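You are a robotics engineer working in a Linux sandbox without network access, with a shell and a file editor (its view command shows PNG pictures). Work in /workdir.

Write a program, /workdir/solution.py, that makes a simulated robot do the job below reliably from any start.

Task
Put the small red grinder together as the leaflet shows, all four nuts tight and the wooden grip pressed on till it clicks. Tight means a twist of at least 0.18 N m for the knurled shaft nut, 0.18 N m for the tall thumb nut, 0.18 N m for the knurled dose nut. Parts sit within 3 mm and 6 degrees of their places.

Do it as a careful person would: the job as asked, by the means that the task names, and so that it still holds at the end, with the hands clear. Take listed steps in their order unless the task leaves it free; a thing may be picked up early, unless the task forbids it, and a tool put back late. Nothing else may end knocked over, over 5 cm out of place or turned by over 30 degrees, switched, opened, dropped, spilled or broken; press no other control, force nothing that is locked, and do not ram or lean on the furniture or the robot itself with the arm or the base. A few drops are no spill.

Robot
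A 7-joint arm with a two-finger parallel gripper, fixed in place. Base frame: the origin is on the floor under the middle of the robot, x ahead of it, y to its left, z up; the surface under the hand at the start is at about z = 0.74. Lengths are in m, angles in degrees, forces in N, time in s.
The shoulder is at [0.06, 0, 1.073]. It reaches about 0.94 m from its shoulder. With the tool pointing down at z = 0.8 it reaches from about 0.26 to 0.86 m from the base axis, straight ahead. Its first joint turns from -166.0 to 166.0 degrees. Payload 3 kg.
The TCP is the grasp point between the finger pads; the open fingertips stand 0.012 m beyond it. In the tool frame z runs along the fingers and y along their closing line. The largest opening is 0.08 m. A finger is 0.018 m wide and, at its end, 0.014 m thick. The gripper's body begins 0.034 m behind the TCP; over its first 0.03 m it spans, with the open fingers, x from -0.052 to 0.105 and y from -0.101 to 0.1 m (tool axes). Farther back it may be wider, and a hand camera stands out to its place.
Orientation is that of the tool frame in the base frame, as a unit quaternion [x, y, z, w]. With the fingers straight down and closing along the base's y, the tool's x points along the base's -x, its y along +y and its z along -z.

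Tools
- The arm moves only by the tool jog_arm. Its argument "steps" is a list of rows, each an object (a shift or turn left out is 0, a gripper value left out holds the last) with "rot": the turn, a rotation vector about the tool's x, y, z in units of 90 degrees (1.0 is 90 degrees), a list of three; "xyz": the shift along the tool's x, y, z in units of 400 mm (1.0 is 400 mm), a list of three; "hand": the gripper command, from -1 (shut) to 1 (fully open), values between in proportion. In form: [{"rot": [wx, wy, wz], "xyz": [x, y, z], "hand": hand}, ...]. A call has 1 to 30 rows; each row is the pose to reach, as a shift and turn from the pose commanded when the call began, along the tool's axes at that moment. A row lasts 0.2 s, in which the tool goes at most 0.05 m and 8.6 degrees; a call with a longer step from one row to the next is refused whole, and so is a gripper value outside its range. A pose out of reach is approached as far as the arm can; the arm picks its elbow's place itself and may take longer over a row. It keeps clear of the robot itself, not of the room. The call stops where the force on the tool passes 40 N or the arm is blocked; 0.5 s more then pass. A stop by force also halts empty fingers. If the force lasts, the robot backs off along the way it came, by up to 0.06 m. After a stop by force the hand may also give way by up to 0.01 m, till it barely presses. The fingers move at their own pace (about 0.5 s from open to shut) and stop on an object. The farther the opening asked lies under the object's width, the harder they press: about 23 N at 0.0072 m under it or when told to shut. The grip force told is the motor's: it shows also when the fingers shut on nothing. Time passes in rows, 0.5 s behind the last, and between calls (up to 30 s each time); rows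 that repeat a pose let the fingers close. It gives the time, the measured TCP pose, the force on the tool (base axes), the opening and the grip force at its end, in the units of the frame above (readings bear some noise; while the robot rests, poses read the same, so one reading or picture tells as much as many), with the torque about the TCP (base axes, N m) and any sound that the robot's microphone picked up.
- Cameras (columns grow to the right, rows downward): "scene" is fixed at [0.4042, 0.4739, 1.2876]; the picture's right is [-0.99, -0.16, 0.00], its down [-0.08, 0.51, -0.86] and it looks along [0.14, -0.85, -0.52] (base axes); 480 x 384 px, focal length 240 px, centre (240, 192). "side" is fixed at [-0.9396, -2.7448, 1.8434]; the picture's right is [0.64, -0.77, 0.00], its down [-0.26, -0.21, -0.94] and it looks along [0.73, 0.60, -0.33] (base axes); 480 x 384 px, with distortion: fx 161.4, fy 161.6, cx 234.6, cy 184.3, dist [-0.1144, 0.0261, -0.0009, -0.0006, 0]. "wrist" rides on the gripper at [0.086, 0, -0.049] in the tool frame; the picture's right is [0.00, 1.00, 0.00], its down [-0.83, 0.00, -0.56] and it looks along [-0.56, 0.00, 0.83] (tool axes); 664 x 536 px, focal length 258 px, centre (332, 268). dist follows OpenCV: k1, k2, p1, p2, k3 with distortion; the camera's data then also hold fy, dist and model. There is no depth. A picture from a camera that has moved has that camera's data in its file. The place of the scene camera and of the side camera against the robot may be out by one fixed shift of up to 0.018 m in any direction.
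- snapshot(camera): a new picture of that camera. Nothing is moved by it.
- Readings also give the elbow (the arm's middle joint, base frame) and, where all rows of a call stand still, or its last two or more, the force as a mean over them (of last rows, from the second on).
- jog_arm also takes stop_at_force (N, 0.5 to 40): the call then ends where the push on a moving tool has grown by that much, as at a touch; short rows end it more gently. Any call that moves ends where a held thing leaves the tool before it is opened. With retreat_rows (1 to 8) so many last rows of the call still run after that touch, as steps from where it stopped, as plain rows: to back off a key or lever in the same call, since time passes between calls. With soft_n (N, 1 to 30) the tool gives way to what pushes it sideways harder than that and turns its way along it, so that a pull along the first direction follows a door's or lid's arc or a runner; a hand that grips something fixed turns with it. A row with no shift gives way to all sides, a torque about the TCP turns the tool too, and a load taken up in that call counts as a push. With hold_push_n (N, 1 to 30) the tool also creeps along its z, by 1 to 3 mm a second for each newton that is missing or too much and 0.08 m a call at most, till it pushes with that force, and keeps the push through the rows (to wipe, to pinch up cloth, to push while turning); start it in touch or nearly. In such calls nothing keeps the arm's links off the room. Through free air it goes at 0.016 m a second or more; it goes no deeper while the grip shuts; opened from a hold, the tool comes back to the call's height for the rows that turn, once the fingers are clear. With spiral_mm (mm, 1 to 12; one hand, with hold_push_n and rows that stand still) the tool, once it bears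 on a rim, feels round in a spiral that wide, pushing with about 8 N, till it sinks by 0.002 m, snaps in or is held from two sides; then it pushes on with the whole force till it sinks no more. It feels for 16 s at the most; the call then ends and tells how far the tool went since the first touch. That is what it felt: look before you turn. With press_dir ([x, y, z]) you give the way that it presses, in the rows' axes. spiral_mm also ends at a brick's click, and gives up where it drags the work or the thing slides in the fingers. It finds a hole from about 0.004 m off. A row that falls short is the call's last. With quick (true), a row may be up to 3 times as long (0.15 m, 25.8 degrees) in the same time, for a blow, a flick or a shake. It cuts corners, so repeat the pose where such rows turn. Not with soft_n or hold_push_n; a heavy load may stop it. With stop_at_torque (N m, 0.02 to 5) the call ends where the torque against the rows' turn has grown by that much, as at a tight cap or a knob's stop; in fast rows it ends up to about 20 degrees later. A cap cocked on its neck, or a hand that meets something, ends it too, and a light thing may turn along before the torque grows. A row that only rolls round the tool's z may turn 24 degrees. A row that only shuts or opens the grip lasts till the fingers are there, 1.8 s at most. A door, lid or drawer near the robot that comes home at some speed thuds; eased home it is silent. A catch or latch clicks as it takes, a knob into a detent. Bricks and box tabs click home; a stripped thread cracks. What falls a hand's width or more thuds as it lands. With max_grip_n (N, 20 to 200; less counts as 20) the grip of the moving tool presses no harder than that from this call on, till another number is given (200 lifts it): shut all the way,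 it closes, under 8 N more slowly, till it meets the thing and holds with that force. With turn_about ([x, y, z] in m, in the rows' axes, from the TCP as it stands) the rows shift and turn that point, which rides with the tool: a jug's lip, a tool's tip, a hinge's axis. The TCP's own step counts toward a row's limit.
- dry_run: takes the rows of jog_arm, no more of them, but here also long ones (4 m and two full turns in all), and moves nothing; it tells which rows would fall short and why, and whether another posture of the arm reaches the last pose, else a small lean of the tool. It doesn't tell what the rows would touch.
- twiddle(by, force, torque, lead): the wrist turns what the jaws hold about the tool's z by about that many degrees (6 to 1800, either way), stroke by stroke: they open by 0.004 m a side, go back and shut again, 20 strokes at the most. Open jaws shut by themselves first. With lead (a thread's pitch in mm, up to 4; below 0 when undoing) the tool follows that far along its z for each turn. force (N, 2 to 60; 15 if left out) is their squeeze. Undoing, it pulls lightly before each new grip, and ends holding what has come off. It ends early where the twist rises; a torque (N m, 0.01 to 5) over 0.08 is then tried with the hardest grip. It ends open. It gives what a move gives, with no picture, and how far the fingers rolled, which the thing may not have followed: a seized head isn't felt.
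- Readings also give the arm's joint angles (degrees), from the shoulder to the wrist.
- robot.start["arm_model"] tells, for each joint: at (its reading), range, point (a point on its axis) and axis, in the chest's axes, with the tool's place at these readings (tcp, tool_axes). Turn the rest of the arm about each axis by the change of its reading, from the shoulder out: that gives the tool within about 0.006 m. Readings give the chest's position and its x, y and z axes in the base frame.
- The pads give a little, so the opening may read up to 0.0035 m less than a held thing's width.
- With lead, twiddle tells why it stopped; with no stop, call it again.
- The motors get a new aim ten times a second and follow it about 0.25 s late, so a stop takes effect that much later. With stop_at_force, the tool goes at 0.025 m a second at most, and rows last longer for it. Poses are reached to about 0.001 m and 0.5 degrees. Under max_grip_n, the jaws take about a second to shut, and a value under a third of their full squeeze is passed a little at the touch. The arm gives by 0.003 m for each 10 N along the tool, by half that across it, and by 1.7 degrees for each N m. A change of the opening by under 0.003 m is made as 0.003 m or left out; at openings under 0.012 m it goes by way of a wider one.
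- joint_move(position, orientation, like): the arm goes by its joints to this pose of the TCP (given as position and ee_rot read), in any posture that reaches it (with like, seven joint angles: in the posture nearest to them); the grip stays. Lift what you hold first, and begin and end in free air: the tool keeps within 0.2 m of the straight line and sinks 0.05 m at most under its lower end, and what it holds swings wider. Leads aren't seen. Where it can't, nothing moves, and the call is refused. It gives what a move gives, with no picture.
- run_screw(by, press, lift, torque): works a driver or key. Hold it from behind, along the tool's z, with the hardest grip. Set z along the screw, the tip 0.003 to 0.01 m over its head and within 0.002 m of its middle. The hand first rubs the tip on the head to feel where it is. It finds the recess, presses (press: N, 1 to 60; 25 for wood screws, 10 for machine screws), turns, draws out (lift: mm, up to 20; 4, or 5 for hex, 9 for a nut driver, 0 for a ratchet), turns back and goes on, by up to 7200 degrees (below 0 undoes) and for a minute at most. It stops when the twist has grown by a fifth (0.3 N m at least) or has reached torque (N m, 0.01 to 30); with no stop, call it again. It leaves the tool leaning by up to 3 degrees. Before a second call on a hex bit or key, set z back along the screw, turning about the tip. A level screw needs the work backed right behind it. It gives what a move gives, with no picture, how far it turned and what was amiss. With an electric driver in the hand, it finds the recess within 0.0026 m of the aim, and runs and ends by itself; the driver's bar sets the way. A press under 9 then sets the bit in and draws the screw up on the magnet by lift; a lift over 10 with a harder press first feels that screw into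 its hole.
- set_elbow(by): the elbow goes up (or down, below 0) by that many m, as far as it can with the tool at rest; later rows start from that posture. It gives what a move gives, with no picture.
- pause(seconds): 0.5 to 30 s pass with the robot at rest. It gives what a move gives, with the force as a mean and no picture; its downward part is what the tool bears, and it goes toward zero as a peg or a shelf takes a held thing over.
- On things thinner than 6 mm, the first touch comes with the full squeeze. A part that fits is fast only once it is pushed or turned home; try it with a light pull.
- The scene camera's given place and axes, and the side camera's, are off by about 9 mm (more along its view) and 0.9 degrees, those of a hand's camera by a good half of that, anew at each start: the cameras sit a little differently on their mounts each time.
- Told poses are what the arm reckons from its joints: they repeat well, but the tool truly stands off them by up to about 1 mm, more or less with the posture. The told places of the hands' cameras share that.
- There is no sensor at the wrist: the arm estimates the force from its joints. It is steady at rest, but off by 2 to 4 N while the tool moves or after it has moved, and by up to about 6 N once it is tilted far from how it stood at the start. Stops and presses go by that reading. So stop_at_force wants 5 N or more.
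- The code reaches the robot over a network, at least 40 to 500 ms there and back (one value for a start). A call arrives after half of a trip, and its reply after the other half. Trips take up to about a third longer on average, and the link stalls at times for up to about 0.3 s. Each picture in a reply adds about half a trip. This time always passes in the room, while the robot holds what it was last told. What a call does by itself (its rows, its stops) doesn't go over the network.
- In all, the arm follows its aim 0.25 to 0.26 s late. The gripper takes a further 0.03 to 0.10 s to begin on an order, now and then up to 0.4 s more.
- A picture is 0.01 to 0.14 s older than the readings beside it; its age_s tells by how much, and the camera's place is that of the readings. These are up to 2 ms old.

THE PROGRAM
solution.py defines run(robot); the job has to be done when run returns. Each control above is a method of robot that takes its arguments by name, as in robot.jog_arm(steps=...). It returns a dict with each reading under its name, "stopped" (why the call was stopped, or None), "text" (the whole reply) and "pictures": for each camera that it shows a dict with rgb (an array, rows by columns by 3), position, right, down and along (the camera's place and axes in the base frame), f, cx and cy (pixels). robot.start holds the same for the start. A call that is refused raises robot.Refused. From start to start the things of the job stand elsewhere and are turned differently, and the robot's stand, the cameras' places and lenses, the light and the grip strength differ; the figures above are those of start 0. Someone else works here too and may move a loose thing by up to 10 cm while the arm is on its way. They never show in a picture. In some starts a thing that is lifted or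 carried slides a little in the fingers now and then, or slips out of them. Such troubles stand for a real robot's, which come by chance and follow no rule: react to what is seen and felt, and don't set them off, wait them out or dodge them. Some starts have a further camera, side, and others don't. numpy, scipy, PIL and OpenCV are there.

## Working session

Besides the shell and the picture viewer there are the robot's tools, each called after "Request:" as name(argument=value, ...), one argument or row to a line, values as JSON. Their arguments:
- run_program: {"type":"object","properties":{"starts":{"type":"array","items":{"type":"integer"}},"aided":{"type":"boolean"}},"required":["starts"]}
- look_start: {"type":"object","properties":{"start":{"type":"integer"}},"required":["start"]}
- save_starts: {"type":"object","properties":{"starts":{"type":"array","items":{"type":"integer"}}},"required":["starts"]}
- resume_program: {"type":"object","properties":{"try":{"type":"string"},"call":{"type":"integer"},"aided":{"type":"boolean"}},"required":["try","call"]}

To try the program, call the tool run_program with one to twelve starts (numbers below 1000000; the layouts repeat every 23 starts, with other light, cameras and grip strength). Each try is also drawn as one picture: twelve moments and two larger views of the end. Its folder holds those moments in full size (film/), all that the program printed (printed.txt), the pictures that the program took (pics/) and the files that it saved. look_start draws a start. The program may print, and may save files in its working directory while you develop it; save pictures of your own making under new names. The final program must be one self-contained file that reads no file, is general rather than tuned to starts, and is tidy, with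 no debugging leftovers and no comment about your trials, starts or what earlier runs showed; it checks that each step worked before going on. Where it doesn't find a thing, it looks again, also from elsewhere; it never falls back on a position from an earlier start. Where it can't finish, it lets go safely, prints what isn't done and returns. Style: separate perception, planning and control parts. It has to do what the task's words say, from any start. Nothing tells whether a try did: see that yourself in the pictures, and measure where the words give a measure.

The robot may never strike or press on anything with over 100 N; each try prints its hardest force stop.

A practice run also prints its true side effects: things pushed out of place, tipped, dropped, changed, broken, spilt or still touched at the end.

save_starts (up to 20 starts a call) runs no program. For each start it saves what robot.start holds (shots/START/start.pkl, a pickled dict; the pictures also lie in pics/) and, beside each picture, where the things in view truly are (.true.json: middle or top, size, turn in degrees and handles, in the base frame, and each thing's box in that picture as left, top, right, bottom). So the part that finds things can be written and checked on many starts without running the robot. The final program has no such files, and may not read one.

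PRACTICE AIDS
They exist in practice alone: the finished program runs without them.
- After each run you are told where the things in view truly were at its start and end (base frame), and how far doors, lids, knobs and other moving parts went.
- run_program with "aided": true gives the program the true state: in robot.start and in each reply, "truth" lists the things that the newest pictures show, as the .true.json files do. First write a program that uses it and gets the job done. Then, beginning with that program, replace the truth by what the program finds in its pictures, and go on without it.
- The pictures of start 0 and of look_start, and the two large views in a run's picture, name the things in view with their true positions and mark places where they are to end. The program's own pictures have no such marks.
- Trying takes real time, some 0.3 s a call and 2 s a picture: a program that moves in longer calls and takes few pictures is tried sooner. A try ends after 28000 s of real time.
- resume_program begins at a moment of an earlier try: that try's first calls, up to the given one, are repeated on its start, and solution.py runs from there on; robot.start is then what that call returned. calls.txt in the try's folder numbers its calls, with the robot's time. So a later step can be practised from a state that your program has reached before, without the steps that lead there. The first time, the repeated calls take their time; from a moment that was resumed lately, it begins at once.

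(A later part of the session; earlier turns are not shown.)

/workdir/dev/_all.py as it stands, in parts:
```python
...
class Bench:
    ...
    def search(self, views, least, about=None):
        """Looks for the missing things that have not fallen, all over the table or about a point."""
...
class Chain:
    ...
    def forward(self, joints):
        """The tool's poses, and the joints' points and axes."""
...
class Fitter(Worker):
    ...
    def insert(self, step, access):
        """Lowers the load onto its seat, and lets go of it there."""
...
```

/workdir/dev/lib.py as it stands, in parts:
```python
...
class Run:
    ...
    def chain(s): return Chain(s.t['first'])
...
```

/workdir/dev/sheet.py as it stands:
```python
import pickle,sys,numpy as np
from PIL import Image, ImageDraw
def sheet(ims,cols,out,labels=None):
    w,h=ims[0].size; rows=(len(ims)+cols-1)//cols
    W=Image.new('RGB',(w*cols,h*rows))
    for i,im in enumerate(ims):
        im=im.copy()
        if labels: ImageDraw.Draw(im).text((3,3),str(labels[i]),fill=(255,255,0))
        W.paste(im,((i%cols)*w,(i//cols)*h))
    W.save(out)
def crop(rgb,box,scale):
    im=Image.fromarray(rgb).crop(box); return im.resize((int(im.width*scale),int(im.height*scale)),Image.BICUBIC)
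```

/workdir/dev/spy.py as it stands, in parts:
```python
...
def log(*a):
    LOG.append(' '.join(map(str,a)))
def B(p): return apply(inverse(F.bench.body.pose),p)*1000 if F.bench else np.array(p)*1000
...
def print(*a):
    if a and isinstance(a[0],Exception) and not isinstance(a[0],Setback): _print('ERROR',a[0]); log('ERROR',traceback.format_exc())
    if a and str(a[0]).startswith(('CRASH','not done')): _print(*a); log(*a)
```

```bash
cd /workdir && cat src/h_hand.py
```

```text
class Worker:
    """Moves about the table, looks at things, picks them up and puts them down."""

    def __init__(self, robot):
        self.arm = Arm(robot)
        self.planner = Planner(self.arm.chain)
        self.bench = None
        self.load = None
        self.grasp = None
        self.given_up = []
        self.first_view = View(robot.start["pictures"]["wrist"], self.arm.pose, self.arm.opening, self.arm.mount)
        azimuths = heading(self.arm.pose[:3, 3]) + np.radians([0, 40, -40, -80, 80])
        self.lookouts = itertools.cycle([None] + [reach * level(azimuth) + (TABLE + 0.1) * Z
                                                  for reach in (0.62, 0.5, 0.75) for azimuth in azimuths])

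    @property
    def room(self):
        """Till the table has been surveyed, the hand stays above all that may stand on it."""
        if self.bench and self.bench.surveyed:
            return Room(self.bench.things)
        return Room(self.bench.things if self.bench else [], TABLE + 0.27)

    @property
    def carried(self):
        return Thing(self.load.kind, self.arm.pose @ self.load.pose)

    # Moving

    def travel(self, goal, joints):
        """Goes to a pose by a free way. Near things it rises and sinks by feel."""
        arm, room, carried = self.arm, self.room, finger_points(round(self.arm.opening, 3))
        if self.load:
            carried = np.vstack([carried, apply(self.load.pose, self.load.shape.skin(6 * MM))])
        wishes = goal, joints, carried, bool(self.load) and not self.bench.missing
        legs = (self.planner.route(room, arm.aim, arm.joints, *wishes)
                or self.planner.route(Room(room.things), arm.aim, arm.chain.solve(arm.aim[None])[0][0], *wishes))
        if legs is None:
            self.leave((), min(arm.aim[2, 3] + 0.08, TABLE + 0.35))
            raise Setback("there is no free way")
        ends = placed(np.array([arm.aim, goal]), np.vstack([HAND_POINTS, carried]))
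        hemmed_in, tight = ~room.whole.clears(ends, 10) | [False, ends[2, 1].min() < TABLE + 0.1]
        arrived = (not hemmed_in or arm.feel(legs[0][0], 12, 5 * MM)) and arm.follow(legs[:2])
        self.check_load()
        if arrived:
            self.mind_elbow(room, joints)
        if arrived and apart(arm.aim, goal)[0] > 1.5 * MM:
            arrived = arm.feel(goal, 8, 5 * MM) if tight else arm.follow(legs[2:])
            self.check_load()
        if not arrived or apart(arm.pose, goal)[0] > 6 * MM:
            raise Setback("the arm was stopped on its way")

    def mind_elbow(self, room, joints):
        """Undoes the elbow's drift from a planned posture, and does so exactly where the forearm will be short of room."""
        arm, chain = self.arm, self.arm.chain
        arm.raise_elbow(joints)
        drifted = chain.solve(chain.forward(joints[None])[0], arm.joints)[0]
        planned, feared = room.crowding(chain.links(np.vstack([joints, drifted])))
        posture = chain.solve(arm.aim[None], joints)[0][0]
        stages = 1 + int(np.abs(posture - arm.joints).max() / (30 * DEG))
        if feared > max(3.5, planned + 0.5) and stages <= 3 and not arm.flipped:
            for stage in np.linspace(arm.joints, posture, stages + 1)[1:]:
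                arm.take_posture(chain.solve(arm.aim[None], stage)[0][0])

    def unwind(self):
        """If the shoulder or the forearm has swung round, sets it right, high above everything."""
        arm = self.arm
        if arm.flipped or abs(arm.joints[4]) > 95 * DEG:
            try:
                self.upright(0.5 * level(heading(arm.pose[:3, 3])) + (TABLE + 0.42) * Z, arm.opening, 0)
            except Setback:
                self.leave((), TABLE + 0.4)
            if arm.pose[2, 3] > TABLE + 0.38:
                arm.take_posture(arm.chain.solve(arm.pose[None])[0][0])

    def check_load(self):
        if self.load and abs(self.arm.opening - self.load.opening) > min(5 * MM, self.load.opening / 2):
            raise Setback(f"the {self.load.kind.name} has slipped")

    def leave(self, way, height):
        """Draws the tool out by the corners of a way, then up till the fingers are so high."""
        start = self.arm.aim
        for corner in way:
            self.arm.feel(shifted(start, corner), 12)
        self.arm.feel(raised(self.arm.aim, height), 12)

    # Looking

    def views(self, points, distance, count=1, earlier=(), **wishes):
        """Pictures of the points from so many sides."""
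        views = []
        for _ in range(count):
            stance = self.planner.vantage(self.room, self.arm.joints, self.arm.mount, points, distance,
                                          [*earlier, *views], **wishes)
            if stance:
                self.travel(*stance)
                views.append(self.arm.look())
        return views

    def explore(self):
        """Finds the grinder, calibrates the camera on it and surveys the table; tells whether the grinder was seen."""
        self.bench, self.arm.mount.error = None, np.eye(4)
        lookout = next(self.lookouts)
        views = [self.first_view] if lookout is None else self.views(lookout[None], 0.4)
        body = find_body(views[0]) if views else None
        if body is None:
            return False
        bench = self.bench = Bench(body)
        views = self.views(apply(body, np.array([[45, 0, 190]]) * MM), 0.2, 6)
        if bench.calibrate(views) < 0.55:
            raise Setback("the grinder does not show clearly")
        views += self.survey()
        bench.adjust(views, 5)
        bench.things += find_easels(bench.body.pose, views) + [Thing(NEXT_TABLE, bench.body.pose)]
        bench.search(views, 0.5)
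        bench.search(views, 0.3)
        bench.surveyed = True
        return True

    def survey(self, distance=0.38, leans=(22, 34, 10, 46)):
        patch = np.array(list(itertools.product((-60, 0, 60), (-80, 0, 80), [5])))
        places = ([(180, y, 0) for y in range(-450, 451, 225)] + [(-50, y, 0) for y in (420, 180)]
                  + [(-150, 0, 0)] + [(-50, y, 0) for y in (-180, -420)])
        return [view for place in places for view in
                self.views(apply(self.bench.body.pose, (patch + place) * MM), distance, leans=leans)]

    def seek(self):
        """Looks for whatever is missing: where it was lost, then all over the table, then once more from other sides."""
        bench, views = self.bench, []
        rounds = [(bench.clue, lambda: self.scan(bench.clue), 0.5)] * (bench.clue is not None)
        rounds += [(None, lambda: self.survey(0.3), 0.42), (None, lambda: self.survey(0.3, (46, 34, 58, 22)), 0.33)]
        for about, look, least in rounds:
            wanted = [kind for kind in bench.missing if kind not in self.given_up]
            if not wanted:
                break
            bench.surveyed = bench.fallen.isdisjoint(wanted)
            try:
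                views = look() + views[:10]
            finally:
                bench.surveyed = True
            bench.search(views[:10], 0.5, about)
            for kind in wanted:
                if kind.holds and kind in bench.missing:
                    self.rummage(kind, views, least)
        bench.search(views, 0.3)
        bench.clue, self.given_up = None, list(bench.missing)

    def scan(self, about):
        """Views of the table about a point, and of the grinder if a thing has fallen near it."""
        bench = self.bench
        views = self.views(about * [1, 1, 0] + np.array([0.08 * level(angle) + (TABLE + 0.01) * Z for angle in range(6)]), 0.3, 3)
        grinder = apply(bench.body.pose, np.array([(0, 0, 150), (112, 0, 110), (150, 0, 20), (100, 90, 5), (100, -90, 5)]) * MM)
        if not bench.surveyed and np.linalg.norm((grinder - about)[:, :2], axis=1).min() < 0.15:
            views += self.views(grinder, 0.26, 5, leans=(34, 46, 22, 58, 10))
        return views

    def rummage(self, kind, views, least):
        """Has a close look wherever the views suggest that a thing lies, any way up, till it is found."""
        bench = self.bench
        for suspect in Rummage(bench.body.pose, views, kind, bench.things).suspects():
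            bench.things.append(suspect)
            try:
                close = self.views(suspect.points(), 0.15 + 1.5 * kind.shape.span, 3)
            finally:
                bench.things.remove(suspect)
            score, pose = Rummage(bench.body.pose, close, kind, bench.things).match(suspect.middle)
            if score > least:
                return bench.add(kind, pose)

    def examine(self, points, distance, count):
        """Has a close look at a place on the table, and at the loose things around it."""
        views = self.views(points, distance, count)
        if not self.bench.review(views, points.mean(axis=0)):
            raise Setback("something is not where it was")
        return views

    # Handling

    def pick(self, access, views):
        """Grips a thing that the views show and lifts it a little."""
        arm, planned = self.arm, access.thing
        thing = min(self.bench.loose(planned.kind), key=lambda other: np.linalg.norm(other.middle - planned.middle))
        name, back, clear = thing.kind.name, (0, *access.open_way)[-1], thing.high[2] + 25 * MM
        self.planner.shunned.append(planned.pose @ access.grasp)
        arm.spread(access.opening)
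        self.travel(raised(shifted(planned.pose @ access.grasp, back), clear), access.joints)
        view = arm.look()
        there = all(self.bench.confirm(thing, some) is not False for some in ([view], views + [view]))
        pose = min((version.pose for version in thing.versions()), key=lambda pose: apart(pose, planned.pose)[1])
        if not there or np.greater(apart(pose, planned.pose), (5 * MM, 8 * DEG)).any():
            self.planner.shunned.pop()
            raise Setback(f"the {name} is not where it was")
        tool = pose @ access.grasp
        arm.follow([[raised(shifted(tool, back), clear - 8 * MM)]])
        try:
            if not all(arm.feel(shifted(tool, corner), step=3 * MM) for corner in (*access.open_way, 0)):
                raise Setback(f"something is in the way to the {name}")
            if arm.reading["stopped"]:
                arm.follow([[shifted(arm.aim, 0.7 * MM * Z)]])
            arm.spread(0)
            if not max(access.width - 4.5 * MM, 0.7 * MM) < arm.opening < access.width + 2.5 * MM:
                raise Setback(f"the fingers did not close well on the {name}")
            view = arm.look()
            miss = apply(inverse(tool), view.tool[:3, 3]) * [1, 0, 1]
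            self.load, self.grasp = Load(thing.kind, frame(-miss) @ inverse(access.grasp), view), access.grasp
        except Setback:
            arm.spread(access.opening)
            self.leave(access.open_way, clear)
            raise
        self.planner.shunned.pop()
        self.bench.things.remove(thing)
        start = arm.aim
        for corner in (*access.held_way, (0, *access.held_way)[-1] + 25 * MM * Z):
            arm.feel(shifted(start, corner), 12)
            self.check_load()

    def replan(self, sites):
        """The best access for the load as it now sits in the fingers; sites gives the places for some grasps."""
        self.grasp = inverse(self.load.pose)
        access = self.planner.placing(sites(Grasps(self.load.kind, [(self.grasp, self.load.opening + MM, 0.0)])))
        if access is None:
            raise Setback(f"the {self.load.kind.name} cannot be placed as it is held")
        return access

    def bring(self, access, height, sites):
        """Carries the load till its foot is at that height over its place, and looks how it sits in the fingers.

        Gives the access, chosen anew if the load has slid, the tool's pose at the place, and the view.
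        """
        for _ in range(5):
            place = access.thing.pose @ access.grasp @ inverse(self.grasp)
            hover = shifted(place, (0, *access.held_way)[-1])
            self.travel(shifted(hover, max(12 * MM, height - hover[2, 3]) * Z) @ inverse(self.load.pose), access.joints)
            view = self.arm.look()
            if self.load.track(view) < 0.28:
                raise Setback(f"the {self.load.kind.name} has shifted in the fingers")
            if np.less(apart(self.load.pose, inverse(self.grasp)), (2.5 * MM, 3 * DEG)).all():
                return access, place @ inverse(self.load.pose), view
            access = self.replan(sites)
        raise Setback(f"the {self.load.kind.name} keeps sliding in the fingers")

    def release(self, access, thing):
        self.arm.spread(access.opening)
        self.load = None
        self.bench.things.append(thing)
        self.leave(access.open_way, thing.high[2] + 20 * MM)

    def spare_places(self, grasps):
        wishes = self.room, self.carried, grasps
        return self.planner.spare_places(*wishes) + self.planner.tipped_places(*wishes)

    def set_down(self, access):
        """Puts the load on the table."""
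        access, tool, _ = self.bring(access, access.thing.pose[2, 3] + 25 * MM, self.spare_places)
        self.arm.feel(shifted(tool, -2 * MM * Z), 5, 2 * MM)
        self.check_load()
        thing = Thing(self.load.kind, self.load.kind.settled(access.thing.pose), loose=True)
        self.release(access, thing)
        if apart(thing.pose, access.thing.pose)[1] > 26 * DEG or thing.kind in self.bench.fallen:
            self.bench.drop(thing)

    def shift(self, move):
        """Moves a loose thing to a spare place, once that is seen to be still free."""
        self.examine(move.place.thing.points(), 0.28, 1)
        thing = move.pick.thing
        self.pick(move.pick, self.examine(thing.points(), 0.17 + thing.shape.span, 2))
        self.set_down(move.place)

    def nudge(self, move):
        """Shoves a thing along the table with a fingertip. It may roll or turn, so it has to be found anew."""
        arm, clear = self.arm, move.thing.high[2] + 25 * MM
        arm.spread(move.opening)
        self.travel(raised(move.stroke[0], clear), move.joints)
        if arm.feel(move.stroke[0], step=3 * MM):
            arm.feel(move.stroke[-1], 8, 3 * MM)
        self.leave([3 * MM * unit((move.thing.pose - move.end)[:3, 3])], clear)
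        self.bench.drop(move.thing)

    def holding(self):
        """Whether the load is still between the fingers, once they have had time to close."""
        if self.load:
            self.arm.rest()
        return bool(self.load) and self.arm.opening > 0.7 * MM

    def recover(self):
        """After a setback: frees the hand, and finds again what has been lost."""
        if self.holding():
            try:
                self.load.opening = self.arm.opening
                self.set_down(self.replan(self.spare_places))
            except Setback as setback:
                print(setback)
                self.put_down_blindly()
        if self.load:
            self.bench.drop(self.carried)
            self.load = None
        self.unwind()
        if self.bench and self.bench.clue is not None:
            self.seek()

    def put_down_blindly(self):
        """Lowers whatever is in the fingers onto a spare spot till it touches, and lets go."""
        arm = self.arm
        if self.holding():
            spot = self.planner.spare_spot(self.room, self.carried)
            tool = self.upright(spot + 15 * MM * Z, arm.opening, 2 * self.load.shape.span)
            arm.feel(tool, 5, 2 * MM)
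            arm.spread(arm.opening + 14 * MM)
            self.leave((), TABLE + 0.12)

    def upright(self, point, opening, above):
        """Goes so far above a point with the tool pointing down; gives the tool's pose at the point."""
        strokes = [[frame(point, turn(Z * yaw * DEG) @ leaning(0))] for yaw in range(0, 360, 15)]
        (tool,), joints = self.stance(self.room, strokes, opening)
        self.travel(shifted(tool, above * Z), joints)
        return tool

    def stance(self, room, strokes, opening):
        stance = self.planner.stance(room, strokes, opening)
        if stance is None:
            raise Setback("there is no room for the hand")
        return stance
```

```bash
cd /workdir && cat src/i_job.py
```

```text
class Fitter(Worker):
    """Does the job: fits the parts one by one, and checks each."""

    def __init__(self, robot):
        super().__init__(robot)
        self.placed = {}
        self.begun = set()
        self.home = set()
        self.tried = set()

    def insert(self, step, access):
        """Lowers the load onto its seat, and lets go of it there."""
        arm, bench, body = self.arm, self.bench, self.bench.body.pose
        entry = (body @ step.seat)[2, 3] + step.entry
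        for _ in range(3):
            access, tool, view = self.bring(access, entry + 12 * MM,
                                            lambda grasps: self.planner.seats(self.room, step, body, grasps))
            tool = bench.sighted_body([view], [(self.load.shape, view.tool @ self.load.pose)]) @ inverse(body) @ tool
            depth, dropped = entry - access.thing.pose[2, 3], access.thing.pose[2, 3] > step.landing(body)[2, 3] + MM
            corners = [shifted(tool, corner) for corner in access.held_way[::-1]]
            arm.follow([[shifted((corners + [tool])[0], (depth + 4 * MM) * Z)]])
            goal = shifted(tool, (0 if dropped else -1.5 * MM) * Z)
            passed = list(itertools.takewhile(lambda pose: arm.feel(pose, 8 if corners else 6, 2 * MM, 7 * MM), corners + [goal]))
            self.check_load()
            if arm.pose[2, 3] - tool[2, 3] > 2.5 * MM and not corners:
                tool[2, 3] += np.clip(arm.pose[2, 3] - tool[2, 3] - depth, 0, 6 * MM)  # the rim tells how far the load stands out
                arm.search_hole(8)
                self.check_load()
                arm.feel(frame(np.r_[arm.aim[:2, 3], goal[2, 3]], goal[:3, :3]), step=2 * MM)
            if arm.pose[2, 3] - tool[2, 3] < max(2.5 * MM, depth - 12 * MM) and np.linalg.norm((arm.pose - tool)[:2, 3]) < 6 * MM:
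                return self.leave_on_seat(step, access)
            for pose in passed[::-1]:
                arm.feel(pose, 12)
        self.planner.shunned.append(tool)
        raise Setback(f"the {step.kind.name} does not go in")

    def leave_on_seat(self, step, access):
        self.placed[step] = Thing(step.kind, step.landing(self.bench.body.pose))
        self.release(access, self.placed[step])

    def sits(self, part, step, finished):
        """Looks whether the part is in its place on the grinder. If it is not, it counts as loose or lost.

        A part that spins freely is set straight only once.
        """
        bench, aligned = self.bench, step.keyed or step not in self.tried
        pose = bench.body.pose @ step.seat if finished else step.landing(bench.body.pose)
        self.tried.add(step)
        part.move(pose)
        part.loose, views = False, []
        for count in (2, 1):
            views += self.views(part.points(), 0.13 + part.shape.span, count, views, leans=(46, 34, 58, 22))
            part.move(pose)
            shows = bench.inspect(part, views, step.entry)
            if shows and step.takes(part.pose, pose, finished, aligned):
                part.move(part.pose if step.finish == "push" and not finished else pose)
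                return True
        part.loose = True
        if not shows:
            bench.drop(part)
        return False

    def grasp_nut(self, nut):
        """Lowers the open fingers about a nut; tells whether they got there."""
        opening = 2 * nut.shape.high[0] + 12 * MM
        self.arm.spread(opening)
        return self.arm.feel(self.upright(nut.pose[:3, 3] + (nut.shape.high[2] + 3.5 * MM) * Z, opening, 25 * MM))

    def screw(self, step, nut):
        """Runs a nut down its thread; tells whether it came to be tight."""
        arm, tight, rest = self.arm, False, (nut.pose - self.bench.body.pose @ step.seat)[2, 3]
        if self.grasp_nut(nut):
            start = arm.pose[2, 3]
            for _ in range(5):
                if not tight and start - arm.pose[2, 3] < rest + 2 * MM:
                    tight = arm.twiddle(1800)
            nut.move(shifted(nut.pose, -np.clip(start - arm.pose[2, 3], 0, rest) * Z))
        self.leave((), nut.high[2] + 27 * MM)
        return tight

    def unscrew(self, nut):
        """Undoes a nut that has stuck on its thread."""
        if self.grasp_nut(nut):
            self.arm.twiddle(-1800)
            self.arm.spread(2 * nut.shape.high[0] + 12 * MM)
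        self.leave((), nut.high[2] + 27 * MM)

    def press(self, step, part):
        """Presses a part home with the shut fingers; tells whether it has clicked."""
        arm, top = self.arm, (self.bench.body.pose @ step.seat)[2, 3] + part.shape.high[2]
        arm.spread(0)
        tool = self.upright(np.r_[part.pose[:2, 3], top + 26 * MM], 0, 15 * MM)
        arm.feel(shifted(tool, -15 * MM * Z), step=2 * MM)
        goal = shifted(tool, -25 * MM * Z)
        arm.follow([[goal]], apart(arm.aim, goal)[0] / 29, stop_at_force=30)
        self.leave((), part.high[2] + 20 * MM)
        return bool(arm.sounds)

    def push(self, step, part):
        """Pushes the tray to the end of its rails with the shut fingers; tells whether it got there."""
        arm, body = self.arm, self.bench.body.pose
        strokes, run_up = [], apart(part.pose, body @ step.seat)[0] + 9 * MM
        for place, roll, leans in itertools.product((0, -20, 20), (0, -15, 15, -28, 28), ((0, 10), (0, 18), (10, 25))):
            corner = body @ step.seat @ frame((part.shape.high[0], place * MM, 10 * MM))
            strokes.append([corner @ frame(short * X, turn(X * roll * DEG) @ turn(Y * lean * DEG) @ turn(X * np.pi))
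                            @ frame((9 * MM, 0, -12 * MM)) for short, lean in zip((run_up, 0), leans)])
        (start, end), joints = self.stance(self.room.without(part), strokes, 0)
        arm.spread(0)
        self.travel(shifted(start, 25 * MM * Z), joints)
        if arm.feel(start):
            arm.feel(shifted(end, -8 * MM * body[:3, 0]), 8, 2 * MM)
        home = apart(arm.pose, end)[0] < 6 * MM
        self.leave([12 * MM * body[:3, 0]], part.high[2] + 20 * MM)
        return home

    def deliver(self, step):
        """Brings a step's part to its seat, or does what has to be done first; tells whether it is there."""
        bench, body = self.bench, self.bench.body.pose
        if not bench.loose(step.kind):
            self.given_up = []
            self.seek()
        if not bench.loose(step.kind):
            raise Impasse(f"the {step.kind.name} is not to be seen")
        thing = min(bench.loose(step.kind), key=lambda thing: self.planner.effort(bench.things, thing))
        views = self.examine(thing.points(), 0.17 + thing.shape.span, 2)
        move, direct = self.planner.transfer(self.room, thing, step, body)
        if move is None:
            bench.drop(thing)
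            raise Impasse(f"the hand cannot get at the {step.kind.name}")
        if not direct:
            (self.nudge if isinstance(move, Nudge) else self.shift)(move)
            return False
        self.pick(move.pick, views)
        self.arm.sounds.clear()
        try:
            self.insert(step, move.place)
        except Setback:
            if not self.load or self.holding() or np.linalg.norm((self.carried.pose - step.landing(body))[:2, 3]) > 15 * MM:
                raise
            print(f"the {step.kind.name} has slipped over its seat")
            self.leave_on_seat(step, move.place)
        return True

    def attempt(self, step):
        """Carries a step on from where it was left off; tells whether it is done."""
        if step not in self.placed and not self.deliver(step):
            return False
        part = self.placed[step]
        good = step in self.begun or self.sits(part, step, not step.finish)
        if good and step.finish:
            self.begun.add(step)
            if any(getattr(self, step.finish)(step, part) for _ in range(3)):
                self.home.add(step)
            good = self.sits(part, step, True)
            self.begun.remove(step)
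            if not good and step.finish == "screw" and part in self.bench.things:
                self.unscrew(part)
        del self.placed[step]
        if not good:
            self.home.discard(step)
            raise Setback(f"the {step.kind.name} does not sit right")
        self.bench.fitted[step] = part
        return True

    def persist(self, task, tries):
        """Repeats a task till it tells that it is done, recovering from each setback."""
        while tries > 0:
            try:
                self.recover()
                if task():
                    return True
                tries -= 1
            except (Setback, ValueError, IndexError, cv2.error) as setback:
                print(setback)
                tries -= 6 if isinstance(setback, Impasse) else 1
        return False

    def fit(self, step):
        return self.persist(lambda: self.attempt(step), 18)

    def take_stock(self):
        """Looks for what the survey has missed, and closely at what it showed only faintly."""
        self.seek()
        while self.bench.doubtful:
            thing = self.bench.doubtful.pop()
            if thing in self.bench.things:
                self.examine(thing.points(), 0.17 + thing.shape.span, 2)
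        return True

    def fetch_early(self):
        """Puts aside a part that could not be reached later, over the parts before it; tells whether none is left."""
        for index, step in enumerate(STEPS):
            for thing in self.bench.loose(step.kind):
                if self.planner.walled_in(self.room, thing, STEPS[:index], self.bench.body.pose):
                    wishes = self.room, thing, fitting_grasps(thing.kind)
                    move = self.planner.aside(*wishes) or self.planner.freeing(*wishes) or self.planner.clearing(self.room, thing)
                    if move:
                        self.shift(move)
                        return False
        return True

    def still_sits(self, step):
        """Looks at a fitted part once more, and fits it anew if it has been disturbed."""
        part = self.bench.fitted.get(step)
        if part and not self.sits(part, step, True):
            del self.bench.fitted[step]
        return step in self.bench.fitted or self.attempt(step)

    def assemble(self):
        """Gives the steps that are not done."""
        if not self.persist(self.explore, 20):
            return STEPS
        self.persist(self.take_stock, 5)
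        self.persist(self.fetch_early, 10)
        if all(self.fit(step) for step in STEPS):
            for step in STEPS:
                if step.kind in OUTERMOST:
                    self.persist(functools.partial(self.still_sits, step), 4)
        self.persist(lambda: True, 3)
        return [step for step in STEPS if step not in self.bench.fitted or step.finish and step not in self.home]


def run(robot):
    for step in Fitter(robot).assemble():
        print(f"not done: the {step.kind.name} is not fitted")
```

```bash
cd /workdir && ls runs | tail -15; ls runs/033_start163 | head; grep -n "robot's body" runs/033_start163/* 2>/dev/null | cut -c1-400 | head -12; cat dev/lg.sh; cat dev/build.py
```

```text
032_start169
032_start170
032_start171
032_start172
032_start173
033_start153
033_start162
033_start163
033_start165
033_start166
033_start168
033_start169
033_start171
033_start172
033_start173
calls.txt
film
film.png
log.txt
pics
printed.txt
solution.py
trace.pkl
runs/033_start163/log.txt:590:  #690 jog_[21] t1537 [ 205.1 -500.1  297.9] l66 F[-1.  -0.8 -0.1] o62.8 g0 q[109  51  24  62 -73 112 -45] stopped in row 8: the arm was blocked (arm near the robot's body); the commanded pose is now the measured one
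runs/033_start163/log.txt:592:  #691 jog_[16] t1539 [ 204.9 -499.8  309.7] l66 F[-2.3 -0.2 -0.1] o62.8 g0 q[109  50  24  61 -73 113 -46] stopped in row 3: the arm was blocked (arm near the robot's body); the commanded pose is now the measured one
runs/033_start163/log.txt:594:  #692 jog_[15] t1540 [ 204.6 -499.9  312.5] l66 F[-1.2 -1.2  0.5] o62.8 g0 q[109  50  24  61 -73 113 -47] stopped in row 2: the arm was blocked (arm near the robot's body); the commanded pose is now the measured one
runs/033_start163/log.txt:596:  #693 jog_[15] t1541 [ 204.6 -500.   311.2] l66 F[-1.9 -1.9 -0.1] o62.8 g0 q[109  50  24  61 -73 113 -47] stopped in row 2: the arm was blocked (arm near the robot's body); the commanded pose is now the measured one
runs/033_start163/log.txt:598:  #694 jog_[15] t1542 [ 204.6 -499.9  311.1] l66 F[-2.8 -0.5 -0.8] o62.8 g0 q[109  50  24  61 -73 113 -47] stopped in row 2: the arm was blocked (arm near the robot's body); the commanded pose is now the measured one
runs/033_start163/log.txt:600:  #695 jog_[15] t1544 [ 204.7 -499.9  310.5] l66 F[-1.7 -0.6 -0.6] o62.8 g0 q[109  50  24  61 -73 113 -47] stopped in row 1: the arm was blocked (arm near the robot's body); the commanded pose is now the measured one
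runs/033_start163/log.txt:602:  #696 jog_[15] t1545 [ 204.4 -499.9  312. ] l66 F[-1.3 -1.   0.2] o62.8 g0 q[109  50  24  61 -73 113 -47] stopped in row 2: the arm was blocked (arm near the robot's body); the commanded pose is now the measured one
runs/033_start163/log.txt:604:  #697 jog_[15] t1546 [ 204.6 -499.8  311.1] l66 F[-0.3 -0.7  0.8] o62.8 g0 q[109  50  24  61 -73 113 -47] stopped in row 1: the arm was blocked (arm near the robot's body); the commanded pose is now the measured one
runs/033_start163/log.txt:607:  #698 jog_[15] t1547 [ 204.6 -499.7  311.2] l66 F[-1.  -0.6  0.3] o62.8 g0 q[109  50  24  61 -73 113 -47] stopped in row 1: the arm was blocked (arm near the robot's body); the commanded pose is now the measured one
#!/bin/bash
# lg.sh RUN [from [to [v]]]
f=/workdir/runs/$1/log.txt; a=${2:--1}; b=${3:-99}
awk -v a=$a -v b=$b -v v="$4" 'BEGIN{s=-1} /^== step/{s=$3} s>=a && s<=b { if (v=="v" || $0 !~ /^  #/ || $0 ~ /stopped|REFUSED|twid|sound|spiral|click/) print }' $f | grep -v ' snap$' | sed -e 's/  */ /g' -e 's/\[ /[/g' -e 's/ \]/]/g' -e 's/: the force on the tool changed by as much.*/ (force)/' -e 's/jog_//' | cut -c1-${W:-260}
"""build.py [spy] [stop=N] [resume=RUN:STEP] [extra.py]"""
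import sys,glob,pickle,base64
src=''.join(open(f).read() for f in sorted(glob.glob('src/*.py')))
for a in sys.argv[1:]:
    if a=='spy': src+='\n\n'+open('dev/spy.py').read()
    elif a.startswith('stop='): src+=f'\nSTOP={a[5:]}\n'
    elif a.startswith('resume='):
        run,step=a[7:].split(':'); S=pickle.load(open(f'runs/{run}/trace.pkl','rb'))['states'][step if step=='end' else int(step)]; S['step']=99 if step=='end' else int(step)
        src+=f'\nimport base64\nRESUME=pickle.loads(base64.b64decode({base64.b64encode(pickle.dumps(S))!r}))\n'; print('resume call',S['n'])
    else: src+='\n\n'+open(a).read()
compile(src,'solution.py','exec')
open('solution.py','w').write(src); print(len(src.splitlines()),'lines')
```

```bash
cd /workdir && sed -n 572,594p runs/033_start163/log.txt | sed -e 's/  */ /g' | cut -c1-260; grep -l "robot's body" runs/*/log.txt; python3 - <<'E'
import re,glob,numpy as np
for f in sorted(glob.glob('runs/0[23]*/log.txt')):
    q=[list(map(float,m.split())) for m in re.findall(r' q\[([-\d\s]+)\]',open(f).read())]
    q=np.array([x for x in q if len(x)==7])
    if len(q):
        ok=np.abs(q[:,2])<100
        if q[ok,0].max()>85 or q[ok,0].min()<-120: print(f,len(q),q[ok,0].min(),q[ok,0].max())
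E
```

```text
 #672 jog_[30] t1500 [ -83.3 -119. 146.4] l22 F[ 1.3 -0.8 1.5] o62.6 g0 q[ 59 45 12 78 -15 80 -113]
 #673 jog_[13] t1504 [-112.1 -98.9 130.3] l30 F[-2. 0.4 -0.6] o62.6 g0 q[ 54 60 23 55 -28 98 -195]
 #674 jog_[16, 8] t1508 [-113.2 -98.5 50.4] l30 F[-1.9 0.3 -0.1] o62.6 g0 q[ 55 68 22 53 -30 92 -194]
 #676 snap
 confirm burr ring True s0.66 n3 d[0. 0.7 0.3] r[ 0.4 -0.1 0. ] TRUTH off[-0.8 -0.7 -0.9] tilt180 yaw-120
 #677 jog_[1] t1510 [-112.3 -98.3 42.8] l30 F[-2.1 0.3 -0.7] o62.6 g0 q[ 55 68 22 54 -30 90 -193]
 #678 jog_[9, 6.0] t1512 [-112.4 -99.2 16.9] l30 F[-1.1 1. 1.3] o62.6 g0 q[ 56 71 21 52 -31 89 -193]
 #679 jog_[1] h0 t1514 [-112.5 -99.1 17. ] l30 F[-1.2 1. 1.2] o47.8 g31 q[ 56 71 21 52 -31 89 -193]
 #681 snap
 grip burr ring s0.62 n380 o47.8 d[ 0. -0.1 -0. ] r[ 0.1 -0.1 -0. ] TRUTH off[-1.1 -0.5 0.1] tilt180 yaw-120
 #682 jog_[7, 12] t1518 [-112.6 -98.3 42.5] l30 F[-2.6 0.2 -1.6] o47.8 g31 q[ 55 68 22 54 -30 90 -193]
 #683 jog_[25] t1524 [ 206.2 -499.8 76.6] l67 F[-1.5 0.6 -1.8] o47.8 g30 q[116 70 11 56 -65 100 -35]
 #684 jog_[2, 8] t1525 [ 205.1 -500.4 67.1] l67 F[-1.8 -0.2 0.3] o47.8 g31 q[116 72 11 53 -65 100 -35]
 #686 snap
 track s0.89 TRUTH off[-0.3 0.1 0.7] tilt84 yaw134
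 #687 jog_[14, 5] t1530 [ 205.1 -500.7 39.6] l67 F[-2.5 -1.2 -0.7] o47.8 g30 q[117 76 10 50 -65 99 -34]
 #688 jog_[1] h63 t1532 [ 205.3 -500.9 39.7] l66 F[-2.1 -0.6 0.6] o63.0 g0 q[117 76 10 50 -65 99 -35]
 #689 jog_[13, 12] t1535 [ 205.2 -500.5 87.9] l66 F[-1.8 -0.8 -0.1] o62.8 g0 q[116 68 11 56 -65 100 -36]
 #690 jog_[21] t1537 [ 205.1 -500.1 297.9] l66 F[-1. -0.8 -0.1] o62.8 g0 q[109 51 24 62 -73 112 -45] stopped in row 8: the arm was blocked (arm near the robot's body); the commanded pose is now the measured one
 SETBACK the arm was stopped on its way
 #691 jog_[16] t1539 [ 204.9 -499.8 309.7] l66 F[-2.3 -0.2 -0.1] o62.8 g0 q[109 50 24 61 -73 113 -46] stopped in row 3: the arm was blocked (arm near the robot's body); the commanded pose is now the measured one
 SETBACK the arm was stopped on its way
 #692 jog_[15] t1540 [ 204.6 -499.9 312.5] l66 F[-1.2 -1.2 0.5] o62.8 g0 q[109 50 24 61 -73 113 -47] stopped in row 2: the arm was blocked (arm near the robot's body); the commanded pose is now the measured one
runs/017_start74/log.txt
runs/018_start101/log.txt
runs/033_start163/log.txt
runs/021_start97/log.txt 138 16.0 116.0
runs/022_start116/log.txt 596 -10.0 136.0
runs/022_start119/log.txt 641 -3.0 110.0
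runs/022_start120/log.txt 530 -39.0 118.0
runs/022_start123/log.txt 598 -34.0 103.0
runs/022_start124/log.txt 461 -22.0 97.0
runs/022_start125/log.txt 485 -15.0 90.0
runs/022_start126/log.txt 492 -22.0 123.0
runs/025_start13/log.txt 543 -9.0 106.0
runs/025_start14/log.txt 485 -23.0 98.0
runs/025_start15/log.txt 625 -7.0 121.0
runs/025_start17/log.txt 586 -32.0 110.0
runs/025_start18/log.txt 553 -24.0 120.0
runs/025_start21/log.txt 511 -35.0 101.0
runs/025_start22/log.txt 551 -25.0 89.0
runs/026_start37/log.txt 72 -1.0 87.0
runs/027_start106/log.txt 98 10.0 126.0
runs/027_start83/log.txt 56 2.0 106.0
runs/028_start139/log.txt 552 -24.0 118.0
runs/028_start140/log.txt 518 -18.0 126.0
runs/028_start142/log.txt 611 -44.0 103.0
runs/028_start143/log.txt 600 -42.0 119.0
runs/028_start146/log.txt 567 -31.0 105.0
runs/028_start147/log.txt 630 -50.0 100.0
runs/028_start152/log.txt 570 -18.0 125.0
runs/029_start149/log.txt 586 -30.0 123.0
runs/029_start151/log.txt 547 -29.0 108.0
runs/029_start153/log.txt 517 -22.0 126.0
runs/029_start155/log.txt 206 -8.0 93.0
runs/029_start156/log.txt 525 -8.0 136.0
runs/029_start159/log.txt 543 -23.0 122.0
runs/029_start160/log.txt 546 -32.0 100.0
runs/029_start175/log.txt 523 -22.0 125.0
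runs/032_start162/log.txt 170 -13.0 112.0
runs/032_start163/log.txt 544 -12.0 128.0
runs/032_start165/log.txt 506 -29.0 110.0
runs/032_start166/log.txt 534 -30.0 117.0
runs/032_start169/log.txt 603 -44.0 104.0
runs/032_start170/log.txt 584 -50.0 86.0
runs/032_start172/log.txt 511 -33.0 124.0
runs/033_start153/log.txt 266 7.0 96.0
runs/033_start162/log.txt 778 -25.0 126.0
runs/033_start163/log.txt 320 -11.0 128.0
runs/033_start165/log.txt 518 0.0 120.0
runs/033_start166/log.txt 623 -4.0 119.0
runs/033_start169/log.txt 572 -51.0 106.0
runs/033_start171/log.txt 279 -30.0 94.0
runs/033_start172/log.txt 463 -32.0 99.0
```

```bash
cd /workdir && for r in 017_start74 018_start101; do grep -B2 -A3 "robot's body" runs/$r/log.txt | sed -e 's/  */ /g' | cut -c1-200 | head -12; echo; done; python3 - <<'E'
import re,glob,numpy as np
import cv2
Q=[];B=[]
for f in sorted(glob.glob('runs/0[123]*/log.txt')):
    for line in open(f):
        m=re.search(r' q\[([-\d\s]+)\]',line)
        if m:
            q=list(map(float,m.group(1).split()))
            if len(q)==7:
                if abs(q[2])>100: q[0]=(q[0]+360)%360-180; q[1]=-q[1]
                (B if "robot's body" in line else Q).append(q)
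Q=np.array(Q);B=np.array(B)
print(np.unique(B[:,:2].round(),axis=0))
s=Q[(Q[:,0]>95)]
for lo in range(95,180,5):
    t=s[(s[:,0]>=lo)&(s[:,0]<lo+5)]
    if len(t): print(lo,len(t),np.histogram(t[:,1],bins=range(-40,100,10))[0])
print(list(range(-40,100,10)))
E
```

```text
 #661 jog_[20] t1324 [ 278.1 -577.5 149.8] l0 F[-0.5 0.7 -0.4] o37.1 g0 q[116 40 -8 87 6 53 6]
 #663 snap
 #664 jog_[12] t1329 [ 283.1 -602.3 149.1] l1 F[-0.3 -0.2 0.2] o37.1 g0 q[116 44 -7 80 6 57 71] stopped in row 11: the arm was blocked (arm near the robot's body); the commanded pose is now the measur
 SETBACK the arm was stopped on its way
RESULT 0 burr carrier False
 #665 jog_[14] t1333 [ 98.6 -529.3 324. ] l1 F[-0.4 -0.9 0.3] o37.1 g0 q[96 47 -1 48 0 85 15]

 #1 jog_[9] t3 [ 1.5 497.2 1123.9] l0 F[ 0.5 -0.2 0.2] o80.1 g0 q[ 65 -12 29 122 6 68 32]
 #3 snap
 #4 jog_[12] t10 [-209.6 443.7 1124.4] l0 F[-0.9 -0.5 -0.8] o80.1 g0 q[163 -9 -40 118 -6 69 -4] out of reach, approached as far as the arm can: row 11 (row 11: the arm would meet the robot's body; sho
 SETBACK the arm was stopped on its way
 #5 jog_[19] t14 [ 381.1 307.7 1122.3] l0 F[0.1 1.3 1.5] o80.1 g0 q[101 -32 -49 131 -24 73 4]
 #6 set_[0.03] t16 [ 381.3 307.5 1123.1] l0 F[0.1 0.3 0.5] o80.1 g0 q[ 74 -22 -27 132 -11 69 -7]

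[[109.  50.]
 [109.  51.]
 [116.  44.]
 [163.  -9.]]
95 322 [ 2  3  7 15 10 26 51 55 71 72  9  1  0]
100 295 [ 2  1  6  9 15 44 52 48 68 46  4  0  0]
105 151 [ 0  1  2  4  7 19 37 32 29  9 10  0  0]
110 81 [ 1  1  3  3  7 22 13 11 16  2  2  0  0]
115 86 [ 0  0  7  9  2 12  9 18 13  7  5  4  0]
120 36 [0 0 3 0 6 6 2 3 6 7 2 0 0]
125 20 [0 0 1 0 3 2 2 1 7 1 3 0 0]
130 4 [0 0 0 0 1 0 3 0 0 0 0 0 0]
135 5 [0 0 0 0 0 1 3 0 1 0 0 0 0]
140 2 [0 0 0 0 0 1 1 0 0 0 0 0 0]
150 3 [0 1 0 0 0 1 1 0 0 0 0 0 0]
[-40, -30, -20, -10, 0, 10, 20, 30, 40, 50, 60, 70, 80, 90]
```

```bash
cd /workdir && ls runs/033_start163/film | head -20; python3 - <<'E'
import sys; sys.path.insert(0,'dev')
from lib import *
r=Run('033_start163'); c=r.chain()
import numpy as np
for q in ([109,51,24,62,-73,112,-45],[116,68,11,56,-65,100,-36],[116,44,-7,80,6,57,71]):
    p,pts,ax=c.forward(np.radians([q])); print(np.round(pts[0],3), p[0,:3,3].round(3))
E
```

```text
00_0s.png
01_37s.png
02_75s.png
03_163s.png
04_232s.png
05_345s.png
06_503s.png
07_712s.png
08_944s.png
09_1164s.png
10_1359s.png
11_1547s.png
[[ 0.06   0.     1.073]
 [ 0.06   0.     1.073]
 [-0.02   0.232  1.272]
 [-0.067  0.266  1.213]
 [-0.303  0.575  1.159]
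 [-0.303  0.575  1.159]
 [-0.232  0.655  1.071]] [-0.141  0.664  1.031]
[[ 0.06   0.     1.073]
 [ 0.06   0.     1.073]
 [-0.069  0.263  1.191]
 [-0.096  0.284  1.116]
 [-0.302  0.587  0.974]
 [-0.302  0.587  0.974]
 [-0.236  0.658  0.876]] [-0.145  0.668  0.836]
[[ 0.06   0.     1.073]
 [ 0.06   0.     1.073]
 [-0.037  0.197  1.3  ]
 [-0.053  0.255  1.243]
 [-0.173  0.6    1.099]
 [-0.173  0.6    1.099]
 [-0.199  0.682  0.991]] [-0.199  0.681  0.891]
```

View /workdir/runs/033_start163/film.png

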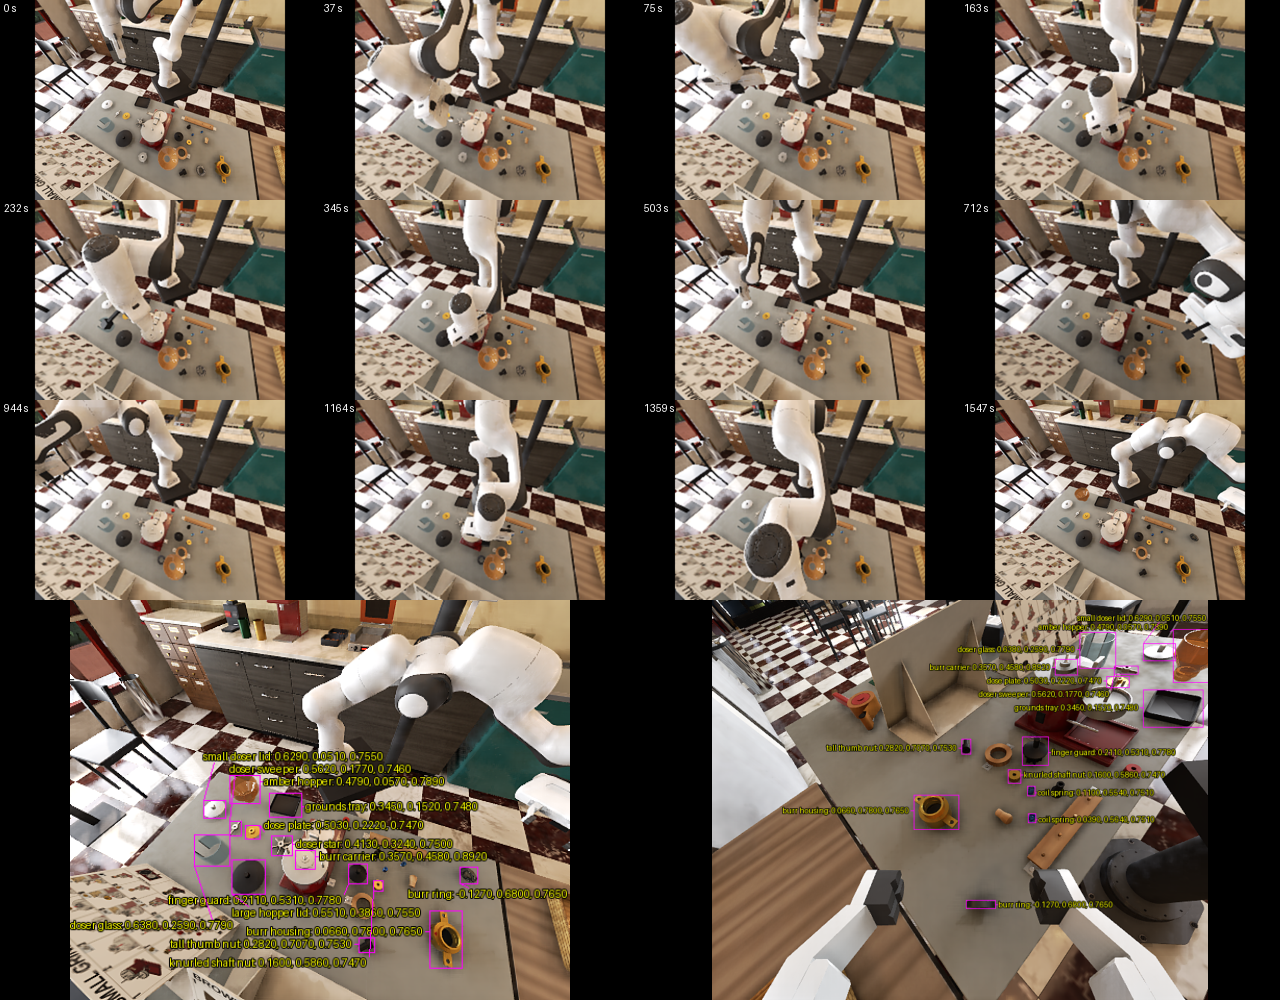

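```bash
cd /workdir && python3 - <<'E'
import sys; sys.path.insert(0,'dev')
from lib import *
import re,glob,numpy as np
c=Run('033_start163').chain()
for f in sorted(glob.glob('runs/0[23]*/log.txt')):
    q=[list(map(float,m.split())) for m in re.findall(r' q\[([-\d\s]+)\]',open(f).read())]
    q=np.array([x for x in q if len(x)==7])
    if not len(q): continue
    p,pts,ax=c.forward(np.radians(q))
    e=pts[:,3]-pts[:,1]; h=np.degrees(np.arctan2(e[:,1],e[:,0])); r=np.hypot(e[:,0],e[:,1])
    s=(h>106)&(r>0.2)
    if s.any():
        i=np.flatnonzero(s)[h[s].argmax()]
        print(f[5:-8], int(f.split('start')[1].split('/')[0])%23, s.sum(), round(h[i]), pts[i,3].round(3), q[i], 'idx',np.flatnonzero(s)[:8])
E
```

```text
022_start119 4 1 107 [-0.     0.202  1.322] [100.  26.  17.  86.  -8.  70.  98.] idx [53]
022_start120 5 3 111 [-0.041  0.266  1.234] [118.  47. -26. 111. -36.  13. -83.] idx [ 61  64 153]
022_start121 6 4 125 [-0.058  0.17   1.326] [-36. -46.  56. 141.  30.  64.  40.] idx [140 592 613 632]
022_start122 7 1 123 [-0.055  0.177  1.322] [-35. -42.  75. 146.  50.  59.   4.] idx [485]
022_start126 11 1 115 [-0.062  0.256  1.235] [123.  47. -27. 112. -34.  11. -87.] idx [331]
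025_start15 15 5 171 [-0.171  0.038  1.3  ] [  1. -58.  31. 154.  29.  92.  14.] idx [298 299 301 514 565]
025_start18 18 1 109 [-0.014  0.218  1.304] [120.  32. -33. 111.  18.  42.  67.] idx [108]
027_start106 14 1 114 [-0.055  0.258  1.237] [126.  49. -46.  99.  36.  53. -70.] idx [84]
028_start139 1 1 107 [-0.006  0.214  1.311] [118.  30. -31. 141. -53.   7. -59.] idx [165]
028_start140 2 1 116 [-0.065  0.249  1.243] [126.  46. -34. 119. -33.   5. -87.] idx [366]
028_start143 5 3 113 [-0.039  0.234  1.278] [119.  37. -19.  95.  15.  51.  53.] idx [ 61  64 152]
028_start145 7 2 123 [-0.072  0.205  1.29 ] [-38. -50.  77. 146.  55.  64.   0.] idx [466 467]
028_start152 14 1 111 [-0.054  0.291  1.168] [125.  66. -64.  86.  54.  70. -72.] idx [48]
029_start149 11 1 115 [-0.061  0.257  1.235] [123.  47. -28. 112. -34.  10. -87.] idx [463]
029_start151 13 2 106 [-0.01   0.239  1.285] [108.  35.  -5.  96.   3.  49.  43.] idx [70 73]
029_start153 15 1 107 [-0.008  0.216  1.309] [126.  35. -61. 109.  37.  58.  49.] idx [412]
029_start156 18 1 117 [-0.05   0.22   1.288] [136.  45. -82. 120.  52.  64. 119.] idx [254]
029_start175 14 1 111 [-0.055  0.292  1.163] [125.  67. -64.  85.  54.  70. -72.] idx [51]
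032_start163 2 1 118 [-0.072  0.248  1.24 ] [128.  47. -36. 119. -31.   3. -87.] idx [357]
032_start165 4 2 107 [-0.004  0.211  1.314] [110.  28.  -9. 107.   6.  45.  17.] idx [41 44]
032_start166 5 1 110 [-0.036  0.265  1.239] [117.  46. -25. 111. -37.  14. -83.] idx [154]
032_start168 7 1 120 [-0.041  0.175  1.33 ] [-37. -40.  74. 147.  49.  57. -14.] idx [457]
032_start172 11 1 116 [-0.064  0.255  1.236] [124.  47. -29. 113. -35.  10. -86.] idx [340]
033_start162 1 9 115 [-0.064  0.267  1.214] [124.  52. -35. 100. -53.  61. -45.] idx [275 587 588 607 608 609 610 611]
033_start163 2 16 125 [-0.125  0.269  1.077] [128.  75. -14.  52. -43.  91. -39.] idx [271 294 306 307 308 309 310 311]
033_start165 4 16 115 [-0.074  0.287  1.153] [120.  62. -20.  78. -51.  78. -46.] idx [ 41  44 267 280 281 282 283 284]
033_start166 5 19 116 [-0.08   0.284  1.155] [119.  61. -11.  74. -36.  71. -48.] idx [173 180 307 308 309 310 311 313]
```

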